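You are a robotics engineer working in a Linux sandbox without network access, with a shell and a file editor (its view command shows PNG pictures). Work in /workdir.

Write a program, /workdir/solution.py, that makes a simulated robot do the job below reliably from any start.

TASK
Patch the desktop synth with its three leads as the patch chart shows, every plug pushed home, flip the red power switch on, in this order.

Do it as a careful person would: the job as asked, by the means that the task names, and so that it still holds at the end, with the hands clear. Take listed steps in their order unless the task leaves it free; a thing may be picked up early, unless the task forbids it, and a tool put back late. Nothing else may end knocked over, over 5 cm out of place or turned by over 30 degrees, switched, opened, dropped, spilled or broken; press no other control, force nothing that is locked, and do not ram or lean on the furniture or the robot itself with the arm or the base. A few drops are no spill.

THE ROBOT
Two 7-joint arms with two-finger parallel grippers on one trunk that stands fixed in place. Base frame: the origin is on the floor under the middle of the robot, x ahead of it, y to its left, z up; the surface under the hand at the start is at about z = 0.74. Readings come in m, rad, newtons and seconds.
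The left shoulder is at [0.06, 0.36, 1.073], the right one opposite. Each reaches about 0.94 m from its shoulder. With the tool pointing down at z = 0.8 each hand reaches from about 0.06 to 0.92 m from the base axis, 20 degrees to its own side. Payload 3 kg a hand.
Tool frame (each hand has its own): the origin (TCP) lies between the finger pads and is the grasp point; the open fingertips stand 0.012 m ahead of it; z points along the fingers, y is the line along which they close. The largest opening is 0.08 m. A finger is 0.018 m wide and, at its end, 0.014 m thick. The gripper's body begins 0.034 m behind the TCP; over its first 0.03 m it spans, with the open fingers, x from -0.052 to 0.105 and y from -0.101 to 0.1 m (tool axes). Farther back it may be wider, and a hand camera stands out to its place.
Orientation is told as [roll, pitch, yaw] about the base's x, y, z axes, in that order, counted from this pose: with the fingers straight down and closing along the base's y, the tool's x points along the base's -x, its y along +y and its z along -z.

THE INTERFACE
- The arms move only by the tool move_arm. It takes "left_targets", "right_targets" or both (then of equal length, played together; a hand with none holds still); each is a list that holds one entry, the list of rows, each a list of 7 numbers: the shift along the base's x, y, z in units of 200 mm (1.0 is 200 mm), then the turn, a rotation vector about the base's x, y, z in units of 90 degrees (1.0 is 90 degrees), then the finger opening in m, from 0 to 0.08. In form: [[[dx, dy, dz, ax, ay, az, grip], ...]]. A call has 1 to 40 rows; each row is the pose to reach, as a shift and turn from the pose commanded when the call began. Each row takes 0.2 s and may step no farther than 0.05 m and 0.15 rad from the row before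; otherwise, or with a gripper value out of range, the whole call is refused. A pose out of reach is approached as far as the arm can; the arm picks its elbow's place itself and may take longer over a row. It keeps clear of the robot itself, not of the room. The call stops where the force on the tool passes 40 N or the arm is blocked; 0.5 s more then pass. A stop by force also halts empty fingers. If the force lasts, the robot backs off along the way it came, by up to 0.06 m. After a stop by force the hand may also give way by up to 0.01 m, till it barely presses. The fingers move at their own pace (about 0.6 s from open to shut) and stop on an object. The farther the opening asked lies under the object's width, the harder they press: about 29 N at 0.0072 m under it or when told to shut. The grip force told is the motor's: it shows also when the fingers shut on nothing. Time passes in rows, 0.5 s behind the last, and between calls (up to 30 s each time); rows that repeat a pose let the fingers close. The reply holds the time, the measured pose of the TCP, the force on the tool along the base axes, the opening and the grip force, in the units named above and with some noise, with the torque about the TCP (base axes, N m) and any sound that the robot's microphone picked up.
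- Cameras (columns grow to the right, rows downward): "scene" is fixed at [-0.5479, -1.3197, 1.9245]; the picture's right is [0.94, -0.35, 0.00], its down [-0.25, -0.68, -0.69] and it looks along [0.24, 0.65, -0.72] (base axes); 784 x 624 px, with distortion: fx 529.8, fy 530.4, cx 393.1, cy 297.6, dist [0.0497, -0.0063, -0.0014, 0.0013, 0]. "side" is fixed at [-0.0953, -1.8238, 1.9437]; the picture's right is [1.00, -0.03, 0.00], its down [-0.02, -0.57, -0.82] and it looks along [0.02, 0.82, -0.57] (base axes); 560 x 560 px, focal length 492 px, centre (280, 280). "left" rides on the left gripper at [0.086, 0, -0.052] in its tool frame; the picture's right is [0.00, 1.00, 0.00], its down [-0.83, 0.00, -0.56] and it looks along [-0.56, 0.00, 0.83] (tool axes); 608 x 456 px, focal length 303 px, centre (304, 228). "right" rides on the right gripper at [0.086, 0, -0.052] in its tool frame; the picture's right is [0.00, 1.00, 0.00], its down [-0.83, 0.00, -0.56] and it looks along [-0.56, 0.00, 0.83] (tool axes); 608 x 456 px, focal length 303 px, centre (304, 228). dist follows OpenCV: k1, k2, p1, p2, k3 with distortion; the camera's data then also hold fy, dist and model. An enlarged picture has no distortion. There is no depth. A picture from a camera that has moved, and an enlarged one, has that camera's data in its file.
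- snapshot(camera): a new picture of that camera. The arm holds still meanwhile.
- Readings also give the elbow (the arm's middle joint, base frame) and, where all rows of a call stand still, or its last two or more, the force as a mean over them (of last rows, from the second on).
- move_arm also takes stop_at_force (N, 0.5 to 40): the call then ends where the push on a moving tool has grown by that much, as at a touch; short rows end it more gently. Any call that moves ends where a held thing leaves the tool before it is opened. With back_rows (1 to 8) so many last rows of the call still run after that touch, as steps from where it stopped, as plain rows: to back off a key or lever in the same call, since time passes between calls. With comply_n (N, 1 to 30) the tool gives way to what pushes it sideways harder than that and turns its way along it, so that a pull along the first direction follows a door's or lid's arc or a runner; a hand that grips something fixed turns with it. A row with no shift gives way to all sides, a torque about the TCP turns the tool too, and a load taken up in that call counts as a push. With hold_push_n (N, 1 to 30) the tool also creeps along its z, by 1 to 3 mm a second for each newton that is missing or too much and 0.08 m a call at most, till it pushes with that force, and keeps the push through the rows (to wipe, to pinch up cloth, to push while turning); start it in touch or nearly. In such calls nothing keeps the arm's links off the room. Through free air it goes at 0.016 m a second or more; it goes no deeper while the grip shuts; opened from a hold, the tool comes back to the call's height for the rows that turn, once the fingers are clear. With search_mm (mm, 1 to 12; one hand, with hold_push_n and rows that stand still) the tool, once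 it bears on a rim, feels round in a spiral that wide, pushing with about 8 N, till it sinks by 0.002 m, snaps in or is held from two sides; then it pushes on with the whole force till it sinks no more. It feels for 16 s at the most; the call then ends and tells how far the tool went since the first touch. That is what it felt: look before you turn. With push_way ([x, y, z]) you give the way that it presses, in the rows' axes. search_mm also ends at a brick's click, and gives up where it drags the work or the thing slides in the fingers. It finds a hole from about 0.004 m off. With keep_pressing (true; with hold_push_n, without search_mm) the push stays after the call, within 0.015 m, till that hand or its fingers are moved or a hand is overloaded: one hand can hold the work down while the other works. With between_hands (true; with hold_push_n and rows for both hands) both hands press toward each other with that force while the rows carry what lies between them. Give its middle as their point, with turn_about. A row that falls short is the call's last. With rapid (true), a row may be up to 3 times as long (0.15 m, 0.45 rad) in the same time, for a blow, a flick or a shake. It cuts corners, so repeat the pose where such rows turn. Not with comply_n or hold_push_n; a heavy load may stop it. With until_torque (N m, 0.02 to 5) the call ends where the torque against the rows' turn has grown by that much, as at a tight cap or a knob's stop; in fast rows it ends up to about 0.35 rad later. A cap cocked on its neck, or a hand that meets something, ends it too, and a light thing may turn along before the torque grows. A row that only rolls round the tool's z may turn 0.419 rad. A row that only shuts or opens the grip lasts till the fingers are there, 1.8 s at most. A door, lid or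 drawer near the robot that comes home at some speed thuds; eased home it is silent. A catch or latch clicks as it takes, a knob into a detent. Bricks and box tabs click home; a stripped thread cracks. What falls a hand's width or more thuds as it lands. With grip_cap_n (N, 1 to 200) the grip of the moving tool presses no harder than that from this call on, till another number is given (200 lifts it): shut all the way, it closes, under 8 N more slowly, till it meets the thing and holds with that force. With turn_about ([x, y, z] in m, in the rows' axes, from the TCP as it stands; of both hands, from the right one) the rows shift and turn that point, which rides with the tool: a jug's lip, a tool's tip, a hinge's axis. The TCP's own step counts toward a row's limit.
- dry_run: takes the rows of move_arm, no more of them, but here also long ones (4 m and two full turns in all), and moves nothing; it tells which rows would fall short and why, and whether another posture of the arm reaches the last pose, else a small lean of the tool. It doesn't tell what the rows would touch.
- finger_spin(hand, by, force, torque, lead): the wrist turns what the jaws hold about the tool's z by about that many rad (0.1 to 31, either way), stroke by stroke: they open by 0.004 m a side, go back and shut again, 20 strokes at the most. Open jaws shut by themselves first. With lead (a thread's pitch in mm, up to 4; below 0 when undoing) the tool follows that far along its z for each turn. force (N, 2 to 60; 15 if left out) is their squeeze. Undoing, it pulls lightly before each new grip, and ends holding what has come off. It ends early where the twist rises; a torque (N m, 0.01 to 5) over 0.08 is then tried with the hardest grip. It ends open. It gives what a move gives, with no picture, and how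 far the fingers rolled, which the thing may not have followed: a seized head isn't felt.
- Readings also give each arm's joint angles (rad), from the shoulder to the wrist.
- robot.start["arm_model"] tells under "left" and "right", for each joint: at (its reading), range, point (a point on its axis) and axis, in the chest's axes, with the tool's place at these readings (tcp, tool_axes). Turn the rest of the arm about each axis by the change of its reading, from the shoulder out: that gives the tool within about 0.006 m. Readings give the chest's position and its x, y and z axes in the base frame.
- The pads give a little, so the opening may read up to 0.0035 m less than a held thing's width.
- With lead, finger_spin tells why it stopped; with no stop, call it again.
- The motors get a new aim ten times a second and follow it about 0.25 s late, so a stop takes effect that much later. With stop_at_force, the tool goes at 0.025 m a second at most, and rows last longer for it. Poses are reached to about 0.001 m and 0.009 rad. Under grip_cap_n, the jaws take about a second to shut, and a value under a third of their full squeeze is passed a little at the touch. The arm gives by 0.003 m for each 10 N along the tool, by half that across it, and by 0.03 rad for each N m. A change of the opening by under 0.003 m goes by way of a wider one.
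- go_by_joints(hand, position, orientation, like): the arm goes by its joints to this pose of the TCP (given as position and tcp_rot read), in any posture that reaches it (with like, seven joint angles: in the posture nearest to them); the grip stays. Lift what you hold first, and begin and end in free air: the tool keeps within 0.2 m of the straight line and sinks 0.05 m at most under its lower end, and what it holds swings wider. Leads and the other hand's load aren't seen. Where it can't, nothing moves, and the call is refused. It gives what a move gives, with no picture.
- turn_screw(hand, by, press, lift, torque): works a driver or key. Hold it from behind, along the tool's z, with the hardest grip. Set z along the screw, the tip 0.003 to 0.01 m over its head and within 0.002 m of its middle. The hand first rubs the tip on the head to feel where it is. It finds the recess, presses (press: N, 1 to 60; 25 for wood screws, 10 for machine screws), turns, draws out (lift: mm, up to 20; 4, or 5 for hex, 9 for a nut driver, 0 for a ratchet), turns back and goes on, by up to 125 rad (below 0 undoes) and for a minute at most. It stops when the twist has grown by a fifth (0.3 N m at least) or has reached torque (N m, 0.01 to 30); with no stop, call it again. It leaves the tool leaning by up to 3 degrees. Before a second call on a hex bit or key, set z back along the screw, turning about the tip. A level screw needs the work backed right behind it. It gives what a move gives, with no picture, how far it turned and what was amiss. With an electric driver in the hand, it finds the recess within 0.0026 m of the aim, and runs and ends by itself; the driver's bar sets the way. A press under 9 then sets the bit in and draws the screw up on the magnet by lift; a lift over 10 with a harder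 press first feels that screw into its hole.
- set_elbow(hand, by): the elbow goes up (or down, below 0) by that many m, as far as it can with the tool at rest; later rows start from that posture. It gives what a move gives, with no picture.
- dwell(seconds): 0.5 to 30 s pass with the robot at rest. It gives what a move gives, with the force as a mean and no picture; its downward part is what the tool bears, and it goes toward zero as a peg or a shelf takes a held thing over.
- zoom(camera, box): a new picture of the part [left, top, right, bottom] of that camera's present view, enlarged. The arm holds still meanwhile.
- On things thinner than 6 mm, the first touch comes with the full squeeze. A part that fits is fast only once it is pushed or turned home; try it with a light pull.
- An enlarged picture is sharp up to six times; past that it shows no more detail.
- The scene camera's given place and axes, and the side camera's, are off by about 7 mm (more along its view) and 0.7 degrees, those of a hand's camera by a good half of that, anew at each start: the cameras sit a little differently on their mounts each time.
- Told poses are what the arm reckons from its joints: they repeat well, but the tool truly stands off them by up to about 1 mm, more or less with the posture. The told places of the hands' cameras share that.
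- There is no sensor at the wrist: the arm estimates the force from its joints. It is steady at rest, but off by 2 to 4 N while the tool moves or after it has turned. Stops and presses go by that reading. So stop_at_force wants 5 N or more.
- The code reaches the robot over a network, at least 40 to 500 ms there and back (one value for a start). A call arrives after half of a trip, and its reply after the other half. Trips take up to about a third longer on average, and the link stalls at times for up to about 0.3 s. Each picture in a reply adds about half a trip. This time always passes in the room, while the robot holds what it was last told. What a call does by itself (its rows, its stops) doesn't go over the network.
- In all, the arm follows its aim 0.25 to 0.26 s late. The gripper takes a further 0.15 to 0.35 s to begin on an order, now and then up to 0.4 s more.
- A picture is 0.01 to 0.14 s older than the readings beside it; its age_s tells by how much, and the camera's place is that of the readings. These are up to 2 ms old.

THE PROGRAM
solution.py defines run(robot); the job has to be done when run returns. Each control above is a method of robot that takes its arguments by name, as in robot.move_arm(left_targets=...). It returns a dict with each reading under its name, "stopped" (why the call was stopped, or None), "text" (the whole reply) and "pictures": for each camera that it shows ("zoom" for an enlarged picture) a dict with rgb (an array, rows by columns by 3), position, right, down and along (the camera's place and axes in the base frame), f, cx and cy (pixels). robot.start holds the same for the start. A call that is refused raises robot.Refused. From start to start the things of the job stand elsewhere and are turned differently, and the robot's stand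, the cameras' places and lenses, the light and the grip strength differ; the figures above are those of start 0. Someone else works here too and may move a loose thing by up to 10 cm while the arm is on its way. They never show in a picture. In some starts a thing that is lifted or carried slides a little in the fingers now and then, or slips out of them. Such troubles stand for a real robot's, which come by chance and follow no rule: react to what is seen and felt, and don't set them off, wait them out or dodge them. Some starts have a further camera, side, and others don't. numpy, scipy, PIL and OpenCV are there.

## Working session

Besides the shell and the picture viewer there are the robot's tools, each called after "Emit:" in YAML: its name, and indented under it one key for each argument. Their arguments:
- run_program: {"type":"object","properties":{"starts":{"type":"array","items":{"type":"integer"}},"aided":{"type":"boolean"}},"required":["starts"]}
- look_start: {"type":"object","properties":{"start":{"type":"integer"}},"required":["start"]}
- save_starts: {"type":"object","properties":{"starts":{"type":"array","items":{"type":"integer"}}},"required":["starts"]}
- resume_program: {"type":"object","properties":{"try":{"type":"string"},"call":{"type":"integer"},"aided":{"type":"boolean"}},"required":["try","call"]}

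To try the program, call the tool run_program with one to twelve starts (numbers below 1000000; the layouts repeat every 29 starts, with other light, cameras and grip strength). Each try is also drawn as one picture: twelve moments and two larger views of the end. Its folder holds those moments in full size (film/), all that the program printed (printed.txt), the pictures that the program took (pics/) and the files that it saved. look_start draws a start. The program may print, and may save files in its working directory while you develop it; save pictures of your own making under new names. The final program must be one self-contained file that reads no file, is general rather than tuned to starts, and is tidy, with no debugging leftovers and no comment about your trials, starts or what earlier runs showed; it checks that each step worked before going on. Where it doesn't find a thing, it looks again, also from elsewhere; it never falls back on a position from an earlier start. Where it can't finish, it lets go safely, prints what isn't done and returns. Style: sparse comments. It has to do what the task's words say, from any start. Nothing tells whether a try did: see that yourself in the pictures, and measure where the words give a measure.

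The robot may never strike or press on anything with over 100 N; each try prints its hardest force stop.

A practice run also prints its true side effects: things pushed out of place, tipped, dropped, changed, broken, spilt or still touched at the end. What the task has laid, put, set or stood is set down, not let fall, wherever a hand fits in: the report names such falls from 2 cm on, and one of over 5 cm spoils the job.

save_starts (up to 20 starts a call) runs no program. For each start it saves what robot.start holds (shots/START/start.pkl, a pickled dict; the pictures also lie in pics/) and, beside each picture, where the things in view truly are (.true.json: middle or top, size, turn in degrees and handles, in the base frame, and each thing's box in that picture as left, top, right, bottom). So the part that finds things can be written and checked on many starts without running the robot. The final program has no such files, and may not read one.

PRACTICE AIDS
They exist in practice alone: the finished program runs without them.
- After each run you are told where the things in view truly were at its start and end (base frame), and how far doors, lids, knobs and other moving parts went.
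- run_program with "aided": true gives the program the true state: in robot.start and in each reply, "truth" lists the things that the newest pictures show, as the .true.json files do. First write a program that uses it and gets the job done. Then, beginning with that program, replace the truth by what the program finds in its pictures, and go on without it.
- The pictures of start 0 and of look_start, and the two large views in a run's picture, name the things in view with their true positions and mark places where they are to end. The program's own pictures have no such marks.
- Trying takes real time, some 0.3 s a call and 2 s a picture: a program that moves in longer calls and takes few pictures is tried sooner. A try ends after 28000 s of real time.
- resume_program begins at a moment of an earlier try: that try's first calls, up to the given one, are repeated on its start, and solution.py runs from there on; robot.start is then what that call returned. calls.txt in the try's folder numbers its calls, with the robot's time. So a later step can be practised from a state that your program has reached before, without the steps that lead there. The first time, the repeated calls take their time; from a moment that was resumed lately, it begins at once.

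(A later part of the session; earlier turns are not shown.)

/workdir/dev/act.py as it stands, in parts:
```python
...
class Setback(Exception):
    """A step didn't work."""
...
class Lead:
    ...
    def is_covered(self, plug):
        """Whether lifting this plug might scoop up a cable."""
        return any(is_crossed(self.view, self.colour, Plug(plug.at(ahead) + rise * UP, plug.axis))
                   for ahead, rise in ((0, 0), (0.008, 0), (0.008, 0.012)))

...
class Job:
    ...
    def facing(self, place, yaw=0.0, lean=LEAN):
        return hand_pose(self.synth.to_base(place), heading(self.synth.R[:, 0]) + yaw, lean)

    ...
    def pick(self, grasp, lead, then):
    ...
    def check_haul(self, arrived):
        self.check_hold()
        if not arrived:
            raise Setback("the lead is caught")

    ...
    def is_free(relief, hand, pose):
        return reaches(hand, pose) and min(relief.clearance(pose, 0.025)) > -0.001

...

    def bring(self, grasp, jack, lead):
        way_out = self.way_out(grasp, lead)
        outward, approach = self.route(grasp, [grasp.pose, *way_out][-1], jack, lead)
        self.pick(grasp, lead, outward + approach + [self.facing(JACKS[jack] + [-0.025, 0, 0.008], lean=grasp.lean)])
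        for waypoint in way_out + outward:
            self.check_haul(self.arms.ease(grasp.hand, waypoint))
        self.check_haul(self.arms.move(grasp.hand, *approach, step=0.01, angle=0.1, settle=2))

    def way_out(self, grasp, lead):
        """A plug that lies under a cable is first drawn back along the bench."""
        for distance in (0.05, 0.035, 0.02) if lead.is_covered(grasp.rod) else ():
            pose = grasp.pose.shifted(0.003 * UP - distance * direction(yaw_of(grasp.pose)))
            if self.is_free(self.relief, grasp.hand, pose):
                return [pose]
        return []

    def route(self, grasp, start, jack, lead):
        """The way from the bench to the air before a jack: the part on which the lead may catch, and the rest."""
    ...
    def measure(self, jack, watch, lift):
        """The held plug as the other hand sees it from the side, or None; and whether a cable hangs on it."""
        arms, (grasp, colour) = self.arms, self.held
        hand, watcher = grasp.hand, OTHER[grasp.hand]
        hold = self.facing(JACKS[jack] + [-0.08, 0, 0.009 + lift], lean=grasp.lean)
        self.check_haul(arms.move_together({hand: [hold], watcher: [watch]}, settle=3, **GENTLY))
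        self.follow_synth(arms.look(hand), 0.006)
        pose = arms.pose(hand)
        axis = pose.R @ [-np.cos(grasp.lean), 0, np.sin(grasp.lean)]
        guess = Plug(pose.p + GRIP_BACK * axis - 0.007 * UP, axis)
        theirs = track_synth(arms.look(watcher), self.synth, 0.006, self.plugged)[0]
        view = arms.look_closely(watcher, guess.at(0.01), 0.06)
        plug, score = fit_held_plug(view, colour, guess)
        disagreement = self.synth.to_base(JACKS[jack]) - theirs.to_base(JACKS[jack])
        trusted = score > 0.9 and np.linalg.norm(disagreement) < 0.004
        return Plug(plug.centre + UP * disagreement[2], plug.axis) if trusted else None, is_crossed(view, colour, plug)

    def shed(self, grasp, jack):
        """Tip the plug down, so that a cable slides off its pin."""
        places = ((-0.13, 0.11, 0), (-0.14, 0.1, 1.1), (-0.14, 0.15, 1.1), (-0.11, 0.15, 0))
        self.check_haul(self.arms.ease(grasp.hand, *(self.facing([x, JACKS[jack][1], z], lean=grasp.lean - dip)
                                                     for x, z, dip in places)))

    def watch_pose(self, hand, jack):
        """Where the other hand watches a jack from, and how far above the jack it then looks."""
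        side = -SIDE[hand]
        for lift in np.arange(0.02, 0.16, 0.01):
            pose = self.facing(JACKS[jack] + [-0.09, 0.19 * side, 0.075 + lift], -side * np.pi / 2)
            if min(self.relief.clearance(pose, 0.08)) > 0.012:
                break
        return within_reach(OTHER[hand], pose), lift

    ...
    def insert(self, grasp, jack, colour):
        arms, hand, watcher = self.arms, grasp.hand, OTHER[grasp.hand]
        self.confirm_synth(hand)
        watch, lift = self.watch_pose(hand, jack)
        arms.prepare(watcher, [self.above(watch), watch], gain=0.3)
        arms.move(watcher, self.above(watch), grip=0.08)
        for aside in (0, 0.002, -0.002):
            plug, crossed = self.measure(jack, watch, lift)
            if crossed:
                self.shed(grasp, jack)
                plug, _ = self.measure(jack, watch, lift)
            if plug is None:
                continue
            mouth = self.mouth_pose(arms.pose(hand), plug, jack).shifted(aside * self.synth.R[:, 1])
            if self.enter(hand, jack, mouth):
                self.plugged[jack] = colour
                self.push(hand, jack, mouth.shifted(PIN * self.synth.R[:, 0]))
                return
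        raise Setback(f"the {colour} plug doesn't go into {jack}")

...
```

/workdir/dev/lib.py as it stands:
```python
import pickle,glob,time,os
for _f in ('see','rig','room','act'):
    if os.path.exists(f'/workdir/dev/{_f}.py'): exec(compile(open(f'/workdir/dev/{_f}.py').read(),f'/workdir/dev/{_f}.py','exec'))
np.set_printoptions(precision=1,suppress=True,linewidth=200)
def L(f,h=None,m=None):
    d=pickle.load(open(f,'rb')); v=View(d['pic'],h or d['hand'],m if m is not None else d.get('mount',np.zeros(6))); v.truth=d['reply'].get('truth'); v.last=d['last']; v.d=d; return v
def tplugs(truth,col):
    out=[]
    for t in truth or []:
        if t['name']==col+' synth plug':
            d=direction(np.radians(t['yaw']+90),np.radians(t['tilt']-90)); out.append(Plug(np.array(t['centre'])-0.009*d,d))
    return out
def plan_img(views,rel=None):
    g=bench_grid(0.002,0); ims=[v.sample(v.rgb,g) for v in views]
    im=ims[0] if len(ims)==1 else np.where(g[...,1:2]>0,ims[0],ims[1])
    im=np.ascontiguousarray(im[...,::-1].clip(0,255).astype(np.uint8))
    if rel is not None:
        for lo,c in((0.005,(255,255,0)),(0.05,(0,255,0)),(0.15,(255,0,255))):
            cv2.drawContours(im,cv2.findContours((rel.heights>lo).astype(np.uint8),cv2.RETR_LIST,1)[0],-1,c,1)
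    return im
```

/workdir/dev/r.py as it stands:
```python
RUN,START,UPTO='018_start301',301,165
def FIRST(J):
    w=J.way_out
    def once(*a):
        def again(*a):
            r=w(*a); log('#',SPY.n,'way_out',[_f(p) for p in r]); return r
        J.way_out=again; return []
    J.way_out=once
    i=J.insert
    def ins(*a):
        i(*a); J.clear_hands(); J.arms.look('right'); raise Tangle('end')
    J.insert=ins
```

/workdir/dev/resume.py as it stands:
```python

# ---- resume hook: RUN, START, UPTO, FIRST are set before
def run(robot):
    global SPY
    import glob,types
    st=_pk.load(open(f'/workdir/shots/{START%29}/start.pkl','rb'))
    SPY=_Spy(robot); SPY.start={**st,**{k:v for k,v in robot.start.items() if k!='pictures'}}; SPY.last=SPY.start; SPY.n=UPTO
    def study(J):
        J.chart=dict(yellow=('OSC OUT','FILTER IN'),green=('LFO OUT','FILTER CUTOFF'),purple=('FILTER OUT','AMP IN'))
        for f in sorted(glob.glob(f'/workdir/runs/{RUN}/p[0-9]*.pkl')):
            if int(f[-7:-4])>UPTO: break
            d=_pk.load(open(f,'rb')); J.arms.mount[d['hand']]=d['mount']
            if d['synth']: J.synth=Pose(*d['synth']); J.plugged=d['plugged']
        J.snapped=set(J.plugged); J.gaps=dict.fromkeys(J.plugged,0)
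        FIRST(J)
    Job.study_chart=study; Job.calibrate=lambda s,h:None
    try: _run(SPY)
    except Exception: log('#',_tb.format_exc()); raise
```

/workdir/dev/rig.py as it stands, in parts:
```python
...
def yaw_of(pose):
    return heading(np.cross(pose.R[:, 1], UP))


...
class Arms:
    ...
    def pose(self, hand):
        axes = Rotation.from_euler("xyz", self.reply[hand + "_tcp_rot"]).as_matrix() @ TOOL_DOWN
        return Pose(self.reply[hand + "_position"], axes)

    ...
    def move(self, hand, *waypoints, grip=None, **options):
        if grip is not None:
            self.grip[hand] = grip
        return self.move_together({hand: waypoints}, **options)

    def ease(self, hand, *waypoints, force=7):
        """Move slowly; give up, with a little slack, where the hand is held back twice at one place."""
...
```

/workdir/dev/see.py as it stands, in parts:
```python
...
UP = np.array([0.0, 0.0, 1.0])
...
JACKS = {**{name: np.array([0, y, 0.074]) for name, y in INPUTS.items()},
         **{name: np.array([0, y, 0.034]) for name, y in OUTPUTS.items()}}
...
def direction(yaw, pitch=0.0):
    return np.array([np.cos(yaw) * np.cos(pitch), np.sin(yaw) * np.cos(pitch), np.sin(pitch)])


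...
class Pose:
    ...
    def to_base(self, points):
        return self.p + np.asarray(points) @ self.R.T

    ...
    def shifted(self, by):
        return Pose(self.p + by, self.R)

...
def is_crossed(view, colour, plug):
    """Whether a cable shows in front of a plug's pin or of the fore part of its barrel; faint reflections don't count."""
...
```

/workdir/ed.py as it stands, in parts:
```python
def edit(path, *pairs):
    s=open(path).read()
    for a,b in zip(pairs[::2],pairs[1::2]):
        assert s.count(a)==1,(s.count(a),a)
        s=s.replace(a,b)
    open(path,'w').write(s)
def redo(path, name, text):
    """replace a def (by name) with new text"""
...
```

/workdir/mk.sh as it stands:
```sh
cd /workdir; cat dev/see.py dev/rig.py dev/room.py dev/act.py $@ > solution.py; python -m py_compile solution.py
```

```bash
cd /workdir && cat dev/hook.py; cat key.sh k2.sh ll.sh; cat ed.py; grep -n "def is_crossed" -A16 dev/see.py
```

```text
# ---- development hooks
import pickle as _pk, sys as _sys, traceback as _tb
np.set_printoptions(precision=1,suppress=True,linewidth=220)
_log=open('log.txt','w',buffering=1)
def log(*a): print(*a,file=_log)
def _who():
    f=_sys._getframe(2); out=[]
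    while f and len(out)<2:
        if f.f_code.co_name not in('move','move_together','call','look','look_closely','run','_run','<module>','main','set_grip','check_haul','ease','lower','w','<listcomp>','attempt','work','_run_code','_run_module_as_main'): out.append(f.f_code.co_name)
        f=f.f_back
    return '<'.join(out)
class _Spy:
    def __init__(s,r): s._r=r; s.start=r.start; s.Refused=r.Refused; s.n=0; s.last=r.start; s.truth=r.start.get('truth'); s.seen={}; s.job=None
    def __getattr__(s,name):
        def call(**kw):
            s.n+=1
            try: r=getattr(s._r,name)(**kw)
            except Exception as e: log('#',s.n,name,'REFUSED',e); raise
            s.truth=r.get('truth')
            if name in('snapshot','zoom'):
                P=list(r['pictures'].values())[0]; h=kw['camera']; J=s.job
                _pk.dump(dict(pic=P,hand=h,mount=J.arms.mount.get(h),synth=J.synth and (J.synth.p,J.synth.R),plugged=dict(J.plugged),who=_who(),reply={'truth':s.truth},last={k:v for k,v in s.last.items() if k not in('pictures','truth')}),open(f'p{s.n:03d}.pkl','wb'))
                log(s.n,name,h,_who())
            elif 't' in r:
                s.last=r
                for h in [h for h in SIDE if h+'_targets' in kw or kw.get('hand')==h] or SIDE:
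                    log(s.n,'t%.0f'%r['t'],_who(),h[0],np.array(r[h+'_position'])*1000,np.degrees(r[h+'_tcp_rot']),'F',r[h+'_ft_force'],'w%.1f'%(r[h+'_width']*1000))
                    log('    J',r[h+'_joint angles'])
                ex=[l[:150] for l in r['text'].split('\n') if not l.startswith(('left_','right_','chest','t:','left joints allow','right joints allow','head pan','stops so far','hardest press'))]
                if ex: log('#',s.n,_who(),'!!',ex)
            else: log(s.n,name,r['text'])
            for k in [c+' synth plug' for c in COLOURS]+['desktop synth']:
                v=[(t['centre'],(t['yaw']+270)%360-180,t['tilt']-90) for t in s.truth or [] if t['name']==k]
                if v and not all(x in s.seen.get(k,[]) for x in v): log('    T',k[:7],v); s.seen[k]=v
            return r
        return call
def _f(x):
    if isinstance(x,Grasp): return 'G(%s %s skew%.0f lean%.0f op%.0f c%.1f)'%(x.hand,_f(x.rod),np.degrees(x.skew),np.degrees(x.lean),x.opening*1000,x.cost)
    S=SPY.job.synth
    if isinstance(x,Rod): a=x.axis@S.R; return '%s%s%.0f/%.0f'%(type(x).__name__[0],(S.to_local(x.centre)*1000).round().astype(int).tolist(),np.degrees(heading(a)),np.degrees(np.arcsin(a[2])))
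    if isinstance(x,Lead): return '%s %s cable%d'%(x.colour,[_f(p) for p in x.plugs],len(x.cable))
    if isinstance(x,Pose): return '%s%.0f'%((S.to_local(x.p)*1000).round().astype(int).tolist(),np.degrees(yaw_of(x)-heading(S.R[:,0])))
    if isinstance(x,float): return '%.4f'%x
    if isinstance(x,(tuple,list)): return ' '.join(map(_f,x))
    return str(x)
def _wrap(o,n):
    g=getattr(o,n) if o else globals()[n]
    def w(*a,**k):
        r=g(*a,**k)
        if not r and n in('pinch','stray_lead','way_out'): return r
        log('#',SPY.n,'t%.0f'%SPY.last['t'],n,*[x for x in a if isinstance(x,str)],'->',_f(r)); return r
    setattr(o,n,w) if o else globals().__setitem__(n,w)
for _n in ('inspect','best_grasp','open_place','resting_place','landing','enter','pinch','stray_lead','shed','way_out'): _wrap(Job,_n)
for _n in ('fit_held_plug','standing_out'): _wrap(None,_n)
def _si(self,m): Exception.__init__(self,m); log('#',SPY.n,'SETBACK',m,_who())
Setback.__init__=_si
_init=Job.__init__
def _i(self,robot): _init(self,robot); robot.job=self
Job.__init__=_i
_run=run
def run(robot):
    global SPY
    SPY=_Spy(robot)
    try: _run(SPY)
    except Exception: log('#',_tb.format_exc()); raise
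# key lines of runs
for r in "$@"; do echo "== $r"; grep '^#' runs/$r/log.txt | tr -s ' ' | sed -e 's/the force on the tool changed by as much as was asked.*/FSTOP/' -e 's/out of reach, approached as far as the arm can//' -e 's/(1 is at the shoulder)//' -e 's/^# //' | grep -vE 'enter .* True|landing|heard: snap..$|best_grasp -> G.* skew0 lean30 op28 c0.[0-2]|fit_held.* 1\.[1-9][0-9]*$' | awk '/standing_out/{s=s" "$NF; n=$1; next} {if(s){print n,"out",s; s=""} print} END{if(s)print n,"out",s}' | cut -c1-150; done
# only the unusual lines
for r in "$@"; do sh key.sh $r | grep -vE 'push<insert|switch_on.*click|inspect .* cable|best_grasp -> None|resting_place|open_place|best_grasp' | cut -c1-130; echo "fetches $(grep -c 'pick<fetch [lr]' runs/$r/log.txt) snaps $(grep -c 'heard.*snap' runs/$r/log.txt)"; done
# log slice: run first last [filter]
awk -v a=$2 -v b=$3 '/^[0-9]+ /{n=$1} n>=a&&n<=b&&!/^    J/' runs/$1/log.txt | grep -E "${4:-.}" | tr -s ' ' | cut -c1-170
def edit(path, *pairs):
    s=open(path).read()
    for a,b in zip(pairs[::2],pairs[1::2]):
        assert s.count(a)==1,(s.count(a),a)
        s=s.replace(a,b)
    open(path,'w').write(s)
def redo(path, name, text):
    """replace a def (by name) with new text"""
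    import re
    s=open(path).read()
    m=re.search(r'^( *)def '+name+r'\(.*?(?=^\n*(?:\1(?:def |@|# )|def |class |[A-Z#])|\Z)',s,re.S|re.M) 
    ind=m.group(1); L=s[m.start():].split('\n'); n=1
    while n<len(L) and (not L[n].strip() or L[n].startswith(ind+' ')): n+=1
    while not L[n-1].strip(): n-=1
    s=s[:m.start()]+text.strip('\n')+'\n'+'\n'.join(L[n:])
    open(path,'w').write(s)
524:def is_crossed(view, colour, plug):
525-    """Whether a cable shows in front of a plug's pin or of the fore part of its barrel; faint reflections don't count."""
526-    for other in COLOURS:
527-        line = plug.at(np.arange(0.028 if other == colour else 0.005, 0.045, 0.001))
528-        if np.sum(view.sample(view.mask(other), line) ** 3) > 1.6:
529-            return True
530-    return False
531-
532-
533-def seated_plug(synth, jack, out=0.0):
534-    return Plug(synth.to_base(JACKS[jack] - [BARREL / 2 + out, 0, 0]), synth.R[:, 0])
535-
536-
537-def sees_plug(view, synth, jack, colour):
538-    return view.sample(view.mask(colour), seated_plug(synth, jack).at(np.linspace(-0.012, 0.012, 9))).mean() > 0.4
539-
540-
```

```bash
cd /workdir && sh ll.sh 021_start301 250 266; ls runs | tail -8; cat dev/j4.py; sed -n 1,254p dev/rig.py
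```

```text
250 zoom right inspect<patch
# 250 t585 inspect green -> green ['P[-133, -84, 7]-31/0'] cable23
# 250 t585 best_grasp -> G(left P[-133, -84, 7]-31/0 skew0 lean30 op28 c0.4)
# 250 t585 way_out -> [-185, -53, 19]-31
# 250 way_out ['[-185, -53, 19]-31']
251 t589 go_by_joints<prepare l [ 362.2 161.6 1118.7] [0.2 9.8 0.1] F [1.3, 1.7, 0.4] w80.0
252 t593 fly<straddle l [514.4 -80. 930.2] [ -0.1 -9.7 -35.8] F [0.5, 2.4, -1.2] w28.0
252 t593 fly<straddle r [ 421. -548.2 1100.2] [0. 0.2 0. ] F [4.1, -2.4, 0.2] w80.0
253 t598 straddle<pick l [514.3 -80.2 831.2] [ 0.1 -29.6 -35.9] F [-1.0, -2.5, 1.1] w28.0
254 zoom left straddle<pick
255 t602 straddle<pick l [513.5 -80.4 772.3] [ 0. -30.2 -35.9] F [1.1, 0.1, -0.7] w28.0
256 t605 straddle<pick l [513.3 -80.8 759.9] [ 0.1 -30.2 -35.9] F [-1.4, 0.3, 2.4] w27.9
# 256 straddle<pick !! ["stopped in row 11 (left hand): the force on the tool changed by as much as was asked; the commanded pose now lies on the row's line, as far along
257 t608 pick<bring l [514.1 -79.4 759.4] [ 0. -30.3 -36.1] F [1.1, 3.4, 4.3] w14.3
258 t609 pick<bring l [513.9 -79.5 759.5] [ -0.2 -30.5 -36. ] F [-1.1, 3.5, 4.5] w12.2
259 t612 bring<patch l [492. -63.3 759.8] [ -0.1 -30.4 -36.1] F [-0.1, -2.4, 3.2] w12.3
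# 259 bring<patch !! ["stopped in row 8 (left hand): the force on the tool changed by as much as was asked; the commanded pose now lies on the row's line, as far along as
260 t613 bring<patch l [502.4 -72.3 759.6] [ -0.2 -29.9 -35.7] F [-2.8, -1.0, 5.6] w12.3
261 t614 bring<patch l [490.8 -63.1 759.9] [ -0.2 -30.3 -35.8] F [0.8, 0.4, 3.0] w12.5
# 261 bring<patch !! ["stopped in row 6 (left hand): the force on the tool changed by as much as was asked; the commanded pose now lies on the row's line, as far along as
262 t616 bring<patch l [501.2 -72.1 759.6] [ 0.1 -29.6 -35.8] F [-4.1, 3.5, 5.5] w12.5
# 262 SETBACK the lead is caught bring<patch
# 262 t616 resting_place green -> [-120, -25, 16]-14
263 t618 put_down l [502. -72.5 793.6] [ 0. -29.6 -35.8] F [1.4, 1.1, -0.3] w12.5
264 t619 put_down l [502. -72.5 793.4] [ 0. -29.6 -35.8] F [0.1, 0.0, -0.4] w12.5
265 t622 put_down l [540.2 -28.4 792.9] [ 0.1 -29.6 -18.4] F [1.0, -1.6, -1.3] w12.5
266 t624 put_down l [540.2 -28. 772.2] [ 0.1 -29.6 -18.5] F [-1.5, 0.1, 0.1] w12.5
018_start297
018_start300
018_start301
018_start303
018_start304
019_start301
020_start301
021_start301
exec(open('dev/lib.py').read())
import re,sys
N=[0,0]; ims=[]
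def P(S,t):
    m=re.match(r'P(\[.*\])(-?\d+)/(-?\d+)',t); return Plug(S.to_base(np.array(eval(m[1]))/1000),S.R@direction(*np.radians([int(m[2]),int(m[3])])))
def crop(v,p,tag,w):
    c=v.project(p.at(0.02)); w=int(v.f*w/v.pose.to_local(p.centre)[2])
    im=cv2.resize(cv2.getRectSubPix(v.rgb.astype(np.uint8),(2*w,2*w),tuple(map(float,c))),(200,200))[::-1,::-1,::-1].copy()
    cv2.putText(im,tag,(2,12),0,0.4,(0,255,255)); ims.append(im)
for run in sys.argv[1:]:
    for l in open(f'runs/{run}/log.txt'):
        m=re.match(r'# (\d+) t\d+ fit_held_plug (\w+) -> (P.*?) [\d.]+$',l)
        if m:
            v=L(f'runs/{run}/p{int(m[1]):03d}.pkl'); N[0]+=1; p=P(Pose(*v.d['synth']),m[3])
            if is_crossed(v,m[2],p): print('HELD',run,m[1]); crop(v,p,'H'+run[9:]+' '+m[1],0.05)
        m=re.match(r'# (\d+) t\d+ inspect (\w+) -> \w+ (\[.*\]) cable',l)
        if m:
            v=L(f'runs/{run}/p{int(m[1]):03d}.pkl'); ld=Lead.__new__(Lead); ld.view,ld.colour=v,m[2]
            for t in eval(m[3]):
                N[1]+=1; p=P(Pose(*v.d['synth']),t)
                if ld.is_covered(p): crop(v,p,run[9:]+' '+m[1],0.06)
print(N,len(ims))
while len(ims)%8: ims.append(ims[0]*0)
cv2.imwrite('v/a.png',np.vstack([np.hstack(ims[i:i+8]) for i in range(0,len(ims),8)][:5]))


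TOOL_DOWN = np.diag([-1.0, 1.0, -1.0])
SHOULDER, WRIST = np.array([0.06, 0.36, 1.073]), np.array([0, 0, -0.207])
LEAN, CARRY_LEAN = np.radians([30, 10])
OTHER = {"left": "right", "right": "left"}
CAMERA = Pose([0.087, 0, -0.052], np.array([[0, 1, 0], [-0.827, 0, -0.562], [-0.562, 0, 0.827]]).T)


def hand_pose(position, yaw=0.0, lean=0.0, roll=0.0):
    """The fingers point down and `lean` toward `yaw`; the camera trails behind them."""
    return Pose(position, Rotation.from_euler("ZXY", [yaw, roll, -lean]).as_matrix() @ TOOL_DOWN)


def rotation_between(start, end):
    return Rotation.from_matrix(end.R @ start.R.T).as_rotvec()


def gap(start, end):
    return np.linalg.norm(end.p - start.p), np.linalg.norm(rotation_between(start, end))


def between(start, end, share):
    return Pose(start.p + (end.p - start.p) * share, turn(rotation_between(start, end) * share) @ start.R)


def yaw_of(pose):
    return heading(np.cross(pose.R[:, 1], UP))


def arm_span(hand, pose):
    return pose.to_base(WRIST) - SHOULDER * [1, SIDE[hand], 1]


def stretch(hand, pose):
    """The share of the arm's comfortable reach that a pose takes."""
    x, y, z = arm_span(hand, pose)
    return np.hypot(np.hypot(x, y) - 0.088, z) / 0.705


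def twist(hand, pose):
    """The share of the wrist's comfortable turn that a pose takes."""
    outward = SIDE[hand] * (yaw_of(pose) - heading(arm_span(hand, pose)))
    return max(outward / np.radians(100), abs(yaw_of(pose)) / np.radians(165))


def reaches(hand, pose):
    return stretch(hand, pose) < 1 and twist(hand, pose) < 1


def eased(hand, pose):
    """Near the shoulder a leaning hand cramps the wrist, so there it travels more upright."""
    return pose if stretch(hand, pose) > 0.75 else hand_pose(pose.p, yaw_of(pose), CARRY_LEAN)


def within_reach(hand, pose):
    while stretch(hand, pose) > 0.99 and pose.p[0] > 0.3:
        pose = pose.shifted([-0.005, 0, 0])
    return pose


class Chain:
    """An arm's kinematics, to foresee the postures that a path leads it through."""

    def __init__(self, model, chest, side):
        self.side = side
        self.rest, self.range = np.array(model["at"]), np.array(model["range"])
        self.points, self.axes = np.add(model["point"], chest), [unit(np.array(axis)) for axis in model["axis"]]
        self.tool = Pose(np.add(model["tcp"], chest), np.transpose(model["tool_axes"]))

    def links(self, joints):
        """The tool's pose, a point on each joint's axis, and the axes."""
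        link, points, axes = Pose(np.zeros(3), np.eye(3)), [], []
        for point, axis, rotation in zip(self.points, self.axes, turn(self.axes * (joints - self.rest)[:, None])):
            points.append(link.to_base(point))
            axes.append(link.R @ axis)
            link = Pose(link.to_base(point - rotation @ point), link.R @ rotation)
        return Pose(link.to_base(self.tool.p), link.R @ self.tool.R), points, axes

    def state(self, joints):
        """The tool's pose and the Jacobian."""
        tool, points, axes = self.links(joints)
        return tool, np.hstack([np.cross(axes, tool.p - points), axes]).T

    def toward(self, joints, target):
        """The least change of the joints that brings the tool to a nearby pose, and how freely it moves there."""
        tool, jacobian = self.state(joints)
        error = np.r_[target.p - tool.p, rotation_between(tool, target)]
        square = jacobian @ jacobian.T + 1e-5 * np.eye(6)
        return joints + jacobian.T @ np.linalg.solve(square, error), np.sqrt(np.linalg.eigvalsh(square)[0])

    def housing(self, joints, target):
        """The middle line of the wrist's housing, which bulges toward the other arm, once the tool is at a pose."""
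        start = self.links(joints)[0]
        for share in np.linspace(0.1, 1, 10):
            joints = self.toward(joints, between(start, target, share))[0]
        _, points, axes = self.links(joints)
        return points[5] - self.side * np.outer(np.linspace(-0.01, 0.09, 5), axes[5])

    def margins(self, joints):
        return np.minimum(joints - self.range[:, 0], self.range[:, 1] - joints)

    def strain(self, joints, path):
        """How near a path takes the arm to its joints' ends, a singular posture, a flipped wrist or a low elbow."""
        strains = []
        for target in path:
            joints, freedom = self.toward(joints, target)
            strains.append(10 * np.maximum(0, 0.22 - self.margins(joints)).sum() + 30 * max(0, 0.06 - freedom)
                           + 0.5 * abs(joints[2]) + 0.3 * abs(joints[4]) + max(0, abs(joints[4]) - 1.0))
        return (max(strains) + np.mean(strains)) / 2

    def swing(self, joints, way):
        """The postures that follow as the elbow swings one way while the tool stays."""
        tool, postures = self.state(joints)[0], []
        drift = way * np.array([1, 0, -1, 0, 0.5, 0, 0])
        for _ in range(24):
            idle = np.linalg.svd(self.state(joints)[1])[2][-1]
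            drift = idle * np.sign(idle @ drift)
            margin = self.margins(joints).min()
            joints = self.toward(self.toward(joints + 0.15 * drift, tool)[0], tool)[0]
            if self.margins(joints).min() < min(0.1, margin):
                break
            postures.append(joints)
        return postures[1::2]


class Arms:
    """Moves the hands to poses in the base frame and takes their pictures."""

    def __init__(self, robot):
        self.robot = robot
        self.reply = robot.start
        self.aim = {hand: self.pose(hand) for hand in SIDE}
        self.grip = {hand: min(0.08, self.width(hand)) for hand in SIDE}
        self.mount = {hand: np.zeros(6) for hand in SIDE}
        chest = robot.start["chest position"]
        self.chain = {hand: Chain(robot.start["arm_model"][hand], chest, SIDE[hand]) for hand in SIDE}
        self.heard = ""
        self.snagged = False

    def pose(self, hand):
        axes = Rotation.from_euler("xyz", self.reply[hand + "_tcp_rot"]).as_matrix() @ TOOL_DOWN
        return Pose(self.reply[hand + "_position"], axes)

    def width(self, hand):
        return self.reply[hand + "_width"]

    def joints(self, hand):
        return np.array(self.reply[hand + "_joint angles"])

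    def housing(self, hand, pose):
        return self.chain[hand].housing(self.joints(hand), pose)

    def prepare(self, hand, waypoints, gain=0.15):
        """In free air, swing the elbow to where it suits the path ahead."""
        chain, joints = self.chain[hand], self.joints(hand)
        path = [row[hand] for row in self.rows({hand: waypoints}, 0.03, 0.1)]
        best, least = [], chain.strain(joints, path) - gain
        for postures in (chain.swing(joints, way) for way in (1, -1) if least > 0.25):
            for count, posture in enumerate(postures, 1):
                strain = chain.strain(posture, path)
                if strain < least:
                    best, least = postures[:count], strain
        pose = self.aim[hand]
        for posture in best[::-3][::-1]:
            self.go_by_joints(hand, pose, posture)

    def go_by_joints(self, hand, pose, posture):
        orientation = Rotation.from_matrix(pose.R @ TOOL_DOWN).as_euler("xyz")
        try:
            self.reply = self.robot.go_by_joints(hand=hand, position=pose.p.tolist(), orientation=orientation.tolist(),
                                                 like=posture.tolist())
        except self.robot.Refused:
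            return
        self.take_bearings([hand])

    def rows(self, paths, step, angle):
        rows, starts = [], {hand: self.aim[hand] for hand in paths}
        for waypoints in zip(*paths.values()):
            ends = dict(zip(paths, waypoints))
            gaps = np.array([gap(starts[hand], ends[hand]) for hand in paths]) / [step, angle]
            count = int(np.ceil(gaps.max() - 1e-6))
            rows += [{hand: between(starts[hand], ends[hand], k / count) for hand in paths} for k in range(1, count + 1)]
            starts = ends
        return rows or [starts]

    def move_together(self, paths, step=0.04, angle=0.14, settle=0, **options):
        """Follow each hand's waypoints; tells whether the hands got there."""
        rows = self.rows(paths, step, angle)
        rows += rows[-1:] * settle
        for first in range(0, len(rows), 40):
            batch = rows[first:first + 40]
            targets = {hand + "_targets": [[self.command(hand, row[hand]) for row in batch]] for hand in paths}
            self.aim.update(batch[-1])
            self.reply = self.robot.move_arm(**targets, **options)
            self.heard += "".join(line for line in self.reply["text"].splitlines() if line.startswith("heard"))
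            if self.reply["stopped"] or "leant on" in self.reply["text"] or any(self.is_short(hand) for hand in paths):
                self.take_bearings(paths)
                return False
        if settle > 1:
            self.take_bearings(paths)
        return True

    def command(self, hand, pose):
        start = self.aim[hand]
        return np.r_[(pose.p - start.p) / 0.2, rotation_between(start, pose) / (np.pi / 2), self.grip[hand]].tolist()

    def is_short(self, hand):
        distance, angle = gap(self.pose(hand), self.aim[hand])
        return distance > 0.012 or angle > 0.08

    def take_bearings(self, hands):
        self.aim.update({hand: self.pose(hand) for hand in hands})

    def move(self, hand, *waypoints, grip=None, **options):
        if grip is not None:
            self.grip[hand] = grip
        return self.move_together({hand: waypoints}, **options)

    def ease(self, hand, *waypoints, force=7):
        """Move slowly; give up, with a little slack, where the hand is held back twice at one place."""
        self.snagged = False
        for waypoint in waypoints:
            start, snags = self.aim[hand], []
            while not self.move(hand, waypoint, step=0.005, angle=0.06, stop_at_force=force):
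                here = self.aim[hand]
                if not self.reply["stopped"]:
                    return False
                self.move(hand, between(here, start, 0.015 / max(0.015, np.dot(gap(here, start), [1, 0.05]))), step=0.008)
                self.snagged = len(snags) > 3 or any(np.dot(gap(snag, here), [1, 0.05]) < 0.012 for snag in snags)
                if self.snagged:
                    return False
                snags.append(here)
        return True

    def set_grip(self, hand, opening, **options):
        for _ in range(3):
            if self.move(hand, self.aim[hand], grip=opening, **options):
                return

    def look(self, hand):
        return View(self.robot.snapshot(camera=hand)["pictures"][hand], hand, self.mount[hand])

    def look_closely(self, hand, points, half_width):
        """An enlarged picture of at least this width that takes in all the points."""
        local = CAMERA.to_local(self.pose(hand).to_local(np.reshape(points, (-1, 3))))
        lens = self.robot.start["pictures"][hand]
        size, scale = np.array(lens["rgb"].shape[1::-1]), lens["f"] / local[:, 2].mean()
        pixels = size / 2 + lens["f"] * local[:, :2] / local[:, 2:]
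        share = max(scale * half_width / size[0], *(np.ptp(pixels, axis=0) / 2 + 0.045 * scale) / size)
        half = size * np.clip(share, 1 / 12, 0.48)
        centre = np.clip((pixels.min(0) + pixels.max(0)) / 2, half, size - half)
        box = np.r_[centre - half, centre + half].round().astype(int).tolist()
        return View(self.robot.zoom(camera=hand, box=box)["pictures"]["zoom"], hand, self.mount[hand])
```

```bash
cd /workdir && python - <<'E'
from ed import *
redo('dev/act.py','bring','''
    def bring(self, grasp, jack, lead):
        arms, hand = self.arms, grasp.hand
        way_out = self.way_out(grasp, lead)
        outward, approach = self.route(grasp, grasp.pose.shifted(sum(way_out)), jack, lead)
        self.pick(grasp, lead, outward + approach + [self.facing(JACKS[jack] + [-0.025, 0, 0.008], lean=grasp.lean)])
        for shift in way_out:
            arms.ease(hand, arms.aim[hand].shifted(shift))
        for waypoint in outward:
            self.check_haul(arms.ease(hand, waypoint))
        self.check_haul(arms.move(hand, *approach, step=0.01, angle=0.1, settle=2))
''')
redo('dev/act.py','way_out','''
    def way_out(self, grasp, lead):
        """A plug that lies under a cable is first drawn back along the bench."""
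        for distance in (0.05, 0.035, 0.02) if lead.is_covered(grasp.rod) else ():
            shifts = [0.004 * UP, -distance * direction(yaw_of(grasp.pose))]
            if self.is_free(self.relief, grasp.hand, grasp.pose.shifted(sum(shifts))):
                return shifts
        return []
''')
s=open('dev/act.py').read()
a=s.index('    def shed('); b=s.index('    def watch_pose(')
open('dev/act.py','w').write(s[:a]+s[b:])
edit('dev/act.py','''            plug, crossed = self.measure(jack, watch, lift)
            if crossed:
                self.shed(grasp, jack)
                plug, _ = self.measure(jack, watch, lift)
''','''            plug = self.measure(jack, watch, lift)
''','''"""The held plug as the other hand sees it from the side, or None; and whether a cable hangs on it."""''','''"""The held plug as the other hand sees it from the side, or None."""''',
'''        disagreement = self.synth.to_base(JACKS[jack]) - theirs''','''        if self.viewpoint < 4 and is_crossed(view, colour, plug):
            raise Setback(f"a cable hangs on the {colour} plug")
        disagreement = self.synth.to_base(JACKS[jack]) - theirs''',
'''if trusted else None, is_crossed(view, colour, plug)''','''if trusted else None''')
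edit('dev/hook.py',"'shed','way_out'","'way_out'")
open('dev/r.py','w').write('''RUN,START,UPTO='018_start301',301,165
def FIRST(J): pass
''')
E
python dev/j4.py $(ls runs | grep -E '^01[58]_'); sh mk.sh dev/hook.py dev/r.py dev/resume.py
```

```text
HELD 018_start295 185
HELD 018_start301 189
[109, 254] 11
```

View /workdir/v/a.png

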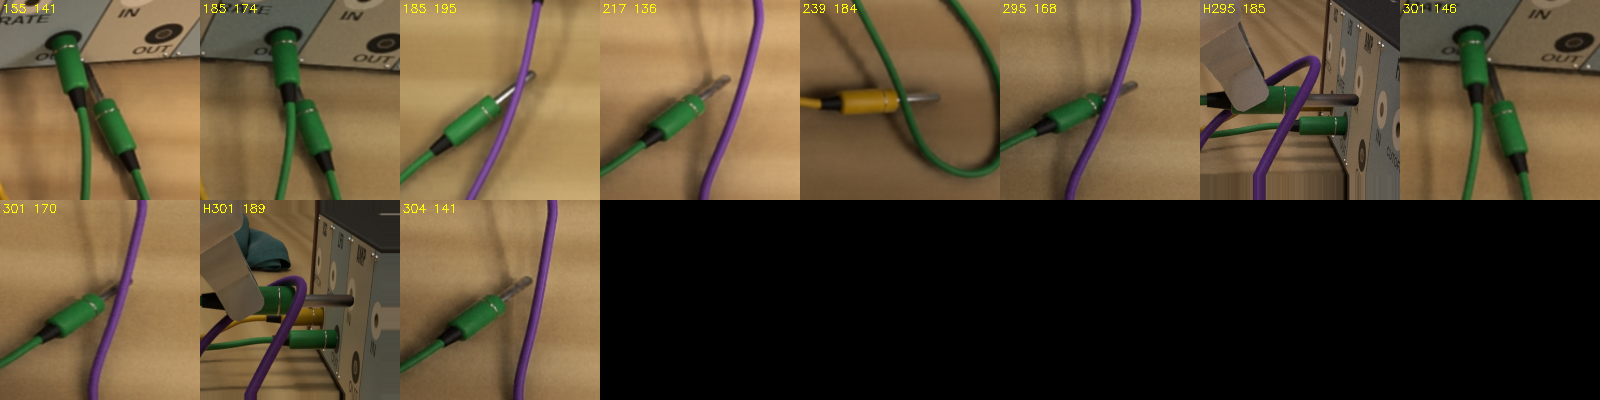

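Emit:
resume_program:
  try: "018_start301"
  call: 165

```text
start 301: the program ran to its end; ended at 715 s after 137 calls; force stops 0; side effects: none; picture: runs/022_start301/film.png
truly, at the start (base frame, m): yellow synth lead middle [0.567, -0.229, 0.743]; yellow synth plug middle [0.686, -0.227, 0.747], turned -99.0 degrees; yellow synth plug middle [0.679, -0.269, 0.747], turned -99.0 degrees; green synth lead middle [0.477, -0.017, 0.743]; green synth plug middle [0.526, 0.091, 0.747], turned -35.0 degrees; green synth plug middle [0.561, 0.068, 0.747], turned -35.0 degrees; purple synth lead middle [0.52, 0.211, 0.743]; purple synth plug middle [0.633, 0.25, 0.747], turned -81.0 degrees; purple synth plug middle [0.639, 0.209, 0.747], turned -81.0 degrees; red power switch middle [0.696, -0.123, 0.856], turned to -14.0 degrees (shut -14.0, open 14.0); thumb nut middle [0.606, -0.487, 0.892], turned -90.0 degrees; desktop synth tune knob middle [0.738, 0.092, 0.86], turned to -20.0 degrees (shut -140.0, open 140.0); valve guard middle [0.606, -0.555, 0.859], turned -90.0 degrees; desktop synth speed knob middle [0.734, 0.037, 0.86], turned to 40.0 degrees (shut -140.0, open 140.0); valve middle [0.606, -0.529, 0.828], turned -90.0 degrees; thumb nut middle [0.606, -0.623, 0.892], turned -90.0 degrees
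truly, at the end (base frame, m): yellow synth lead middle [0.558, 0.01, 0.776]; yellow synth plug middle [0.651, -0.07, 0.814], turned -95.0 degrees; yellow synth plug middle [0.663, 0.083, 0.774], turned -94.0 degrees; green synth lead middle [0.541, -0.03, 0.775]; green synth plug middle [0.657, 0.023, 0.774], turned -94.0 degrees; green synth plug middle [0.647, -0.104, 0.814], turned -95.0 degrees; purple synth lead middle [0.551, -0.059, 0.774]; purple synth plug middle [0.645, -0.135, 0.774], turned -95.0 degrees; purple synth plug middle [0.655, -0.007, 0.814], turned -94.0 degrees; red power switch middle [0.697, -0.124, 0.856], turned to 13.7 degrees (shut -14.0, open 14.0); thumb nut middle [0.606, -0.487, 0.892], turned -90.0 degrees; desktop synth cutoff knob middle [0.725, -0.07, 0.86], turned to 75.0 degrees (shut -140.0, open 140.0); desktop synth tune knob middle [0.738, 0.092, 0.86], turned to -20.0 degrees (shut -140.0, open 140.0); desktop synth speed knob middle [0.734, 0.037, 0.86], turned to 40.0 degrees (shut -140.0, open 140.0); desktop synth volume knob middle [0.729, -0.018, 0.86], turned to -60.0 degrees (shut -140.0, open 140.0); scrap tray middle [0.62, -0.375, 0.754], turned -88.0 degrees
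truly, parts that move: red power switch turns from -14 (shut) to 14 (open) degrees: -14 at the start, -14 to 14 on the way, 13.7 at the end; desktop synth tune knob turns from -140 (shut) to 140 (open) degrees: -20 at the start, -20 to -20 on the way, -20 at the end; desktop synth speed knob turns from -140 (shut) to 140 (open) degrees: 40 at the start, 40 to 40 on the way, 40 at the end; desktop synth cutoff knob turns from -140 (shut) to 140 (open) degrees: 75 at the start, 75 to 75 on the way, 75 at the end; desktop synth volume knob turns from -140 (shut) to 140 (open) degrees: -60 at the start, -60 to -60 on the way, -60 at the end
```

```bash
cd /workdir && sed -n 1,40p dev/see.py; cat dev/room.py; sh key.sh 022_start301
```

```text
"""Patch the desktop synth as its chart shows, then switch it on."""
import copy
import itertools

import cv2
import numpy as np
from scipy.optimize import least_squares
from scipy.spatial.transform import Rotation

UP = np.array([0.0, 0.0, 1.0])
HEADINGS = Rotation.from_rotvec(np.radians(np.arange(0, 180, 6))[:, None] * UP).as_matrix()
BENCH = 0.74
BENCH_CORNER = np.array([0.2, -0.7, BENCH])
SIDE = {"left": 1, "right": -1}
COLOURS = ("yellow", "green", "purple")

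# Synth frame: origin on the bench under the middle of the jack panel, x into the panel, y left.
INPUTS = {"OSC PITCH": 0.125, "LFO RATE": 0.065, "AMP IN": 0.005, "FILTER IN": -0.058, "FILTER CUTOFF": -0.093}
OUTPUTS = {"OSC OUT": 0.095, "LFO OUT": 0.035, "AMP OUT": -0.025, "FILTER OUT": -0.124}
JACKS = {**{name: np.array([0, y, 0.074]) for name, y in INPUTS.items()},
         **{name: np.array([0, y, 0.034]) for name, y in OUTPUTS.items()}}
SYNTH_DEPTH, SYNTH_HALF_WIDTH, SYNTH_HEIGHT = 0.12, 0.152, 0.112
SWITCH, LAMP = np.array([0.040, -0.108, 0.118]), np.array([0.0855, -0.108, 0.114])

PIN, BARREL, BOOT = 0.030, 0.034, 0.012
BARREL_RADIUS, PIN_RADIUS, CABLE = 0.0065, 0.0032, 0.0045


def unit(v):
    return v / np.linalg.norm(v)


def turn(vector):
    return Rotation.from_rotvec(vector).as_matrix()


def heading(v):
    return np.arctan2(v[1], v[0])




def box_surface(*ranges):
    axes = [np.linspace(low, high, int(np.ceil(abs(high - low) / 0.007)) + 1) for low, high in ranges]
    points = np.array(list(itertools.product(*axes)))
    return points[((points == points.min(0)) | (points == points.max(0))).any(1)]


# The gripper in its tool frame: palm, body, connector, camera, its bracket and the wrist; then one finger.
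GRIPPER = np.concatenate([box_surface(*box) for box in (
    ((-0.021, 0.021), (-0.103, 0.103), (-0.06, -0.036)), ((-0.03, 0.03), (-0.1, 0.1), (-0.115, -0.06)),
    ((-0.052, -0.028), (-0.017, 0.017), (-0.084, -0.047)), ((0.072, 0.108), (-0.02, 0.02), (-0.083, -0.049)),
    ((0.03, 0.072), (-0.008, 0.008), (-0.083, -0.06)), ((-0.045, 0.045), (-0.045, 0.045), (-0.16, -0.115)))])
FINGER = np.concatenate([box_surface((-0.009, 0.009), (0, 0.014), (-0.008, 0.012)),
                         box_surface((-0.0105, 0.0105), (0, 0.02), (-0.02, -0.008)),
                         box_surface((-0.0105, 0.0105), (0, 0.027), (-0.036, -0.02))])


def bare_bench(view):
    """The pixels that show wood or a lead."""
    shades = np.log(cv2.GaussianBlur(view.rgb, (0, 0), 1.2) + 4)
    tint = -np.diff(shades, axis=2)
    wood = np.median(tint[:len(tint) // 3].reshape(-1, 2), axis=0)
    bare = ((np.abs(tint - wood) < [0.13, 0.24]).all(2) & (tint.sum(2) > wood.sum() - 0.18)
            & (shades[..., 0] > np.median(shades[..., 0]) - 1.3))
    return np.max([bare] + [view.mask(colour) for colour in COLOURS], axis=0).astype(np.float32)


def off_synth(synth, points):
    x, y, _ = np.moveaxis(synth.to_local(points), -1, 0)
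    return np.maximum(np.abs(x - SYNTH_DEPTH / 2) - SYNTH_DEPTH / 2, np.abs(y) - SYNTH_HALF_WIDTH)


class Relief:
    """How high things stand on the bench, with a margin; whatever isn't recognised counts as tall."""

    CELL, TALL, TRAY = 0.002, 0.17, 0.032

    def __init__(self, views, synth, taken):
        grid = bench_grid(self.CELL, 0)
        x, y, _ = np.moveaxis(synth.to_local(grid), 2, 0)
        away = off_synth(synth, grid)
        bare = np.max([view.sample(bare_bench(view), grid) for view in views], axis=0) > 0.5
        red = np.max([view.sample(view.mask("red"), grid) for view in views], axis=0) > 0.5
        tray = cv2.morphologyEx((red & ~bare).astype(np.uint8), cv2.MORPH_OPEN, disc(2))
        tray = cv2.morphologyEx(tray, cv2.MORPH_CLOSE, disc(12))
        other = ~bare & (tray == 0) & (away > 0) & (grid[..., 0] > 0.45)
        other = cv2.morphologyEx(other.astype(np.uint8), cv2.MORPH_OPEN, disc(7))
        self.heights = np.maximum(self.TRAY * cv2.dilate(tray, disc(3)), self.TALL * cv2.dilate(other, disc(8)))
        self.add(away < 0.007, SYNTH_HEIGHT + np.where(x > 0.02, 0.028, 0.006))
        self.open = (self.heights < self.TALL) & (away > -0.002) & (grid[..., 0] < 1)
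        self.cables = np.zeros_like(self.heights)
        for jack in taken:
            _, across, height = JACKS[jack]
            behind = -x - BARREL - BOOT
            self.add((np.abs(y - across) < 0.009) & (x < 0) & (behind < 0.002), height + 0.009)
            stub = (np.abs(y - across) < 0.005) & (behind > 0)
            self.cables[stub] = height - 0.6 * behind[stub]

    def add(self, cells, height):
        self.heights = np.maximum(self.heights, cells * height)

    def cells(self, points):
        index = np.rint((np.asarray(points) - BENCH_CORNER)[..., :2] / self.CELL).astype(int)
        return tuple(np.moveaxis(np.clip(index, 0, np.array(self.heights.shape) - 1), -1, 0))

    def height(self, points):
        return self.heights[self.cells(points)]

    def is_open(self, points):
        """Whether a lead could lie there."""
        return self.open[self.cells(points)]

    def with_plugs(self, plugs):
        relief = copy.copy(self)
        for rear, front, radius in ((-0.014, 0.014, 3), (-0.03, 0.044, 2)):
            marks = np.zeros(self.heights.shape, np.uint8)
            for plug in plugs:
                marks[self.cells(plug.at(np.arange(rear, front, 0.001)))] = 1
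            relief.add(cv2.dilate(marks, disc(radius)), 0.01)
        return relief

    def widened(self, by):
        relief = copy.copy(self)
        relief.heights = cv2.dilate(self.heights, disc(round(by / self.CELL)))
        return relief

    def clearance(self, pose, opening):
        """How far the gripper stays above solid things, and above the cables that leave the seated plugs."""
        finger = FINGER + [0, opening / 2, 0]
        points = pose.to_base(np.concatenate([GRIPPER, finger, finger * [1, -1, 1]]))
        cells, rise = self.cells(points), points[:, 2] - BENCH
        return (rise - self.heights[cells]).min(), (rise - self.cables[cells]).min()

    def headroom(self, housing):
        """How far the wrist's housing stays above solid things."""
        rim = np.array([0.048 * direction(angle) for angle in np.arange(0, 2 * np.pi, 0.5)])
        points = housing[:, None] + rim - 0.05 * UP
        return (points[..., 2] - BENCH - self.height(points)).min()
== 022_start301
169 t423 inspect purple -> purple ['P[-144, -278, 7]-70/0'] cable23
170 t423 inspect yellow -> yellow ['P[-282, 222, 6]123/-0'] cable21
171 t423 inspect green -> green ['P[-129, -88, 7]-55/1'] cable21
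171 t423 best_grasp -> G(left P[-129, -88, 7]-55/1 skew0 lean30 op28 c0.6)
171 t423 way_out -> [0. 0. 0.] [-0. 0. -0.]
196 push<insert !! ["stopped in row 7 (left hand): FSTOP
209 t502 inspect yellow -> yellow ['P[-282, 222, 7]123/0'] cable23
210 t502 inspect purple -> purple ['P[-143, -278, 7]-71/0'] cable23
233 push<insert !! ["stopped in row 7 (left hand): FSTOP
236 push<insert !! ["stopped in row 2 (left hand): FSTOP
248 t589 inspect yellow -> yellow ['P[-283, 223, 7]123/0'] cable21
285 out  -0.0009 -0.0018 -0.0019 0.0012 0.0009 -0.0003
298 switch_on !! ['heard: click']
```

```bash
cd /workdir && cp dev/act.py dev/act_022.py && sh mk.sh dev/hook.py
```

```text
(no output)
```

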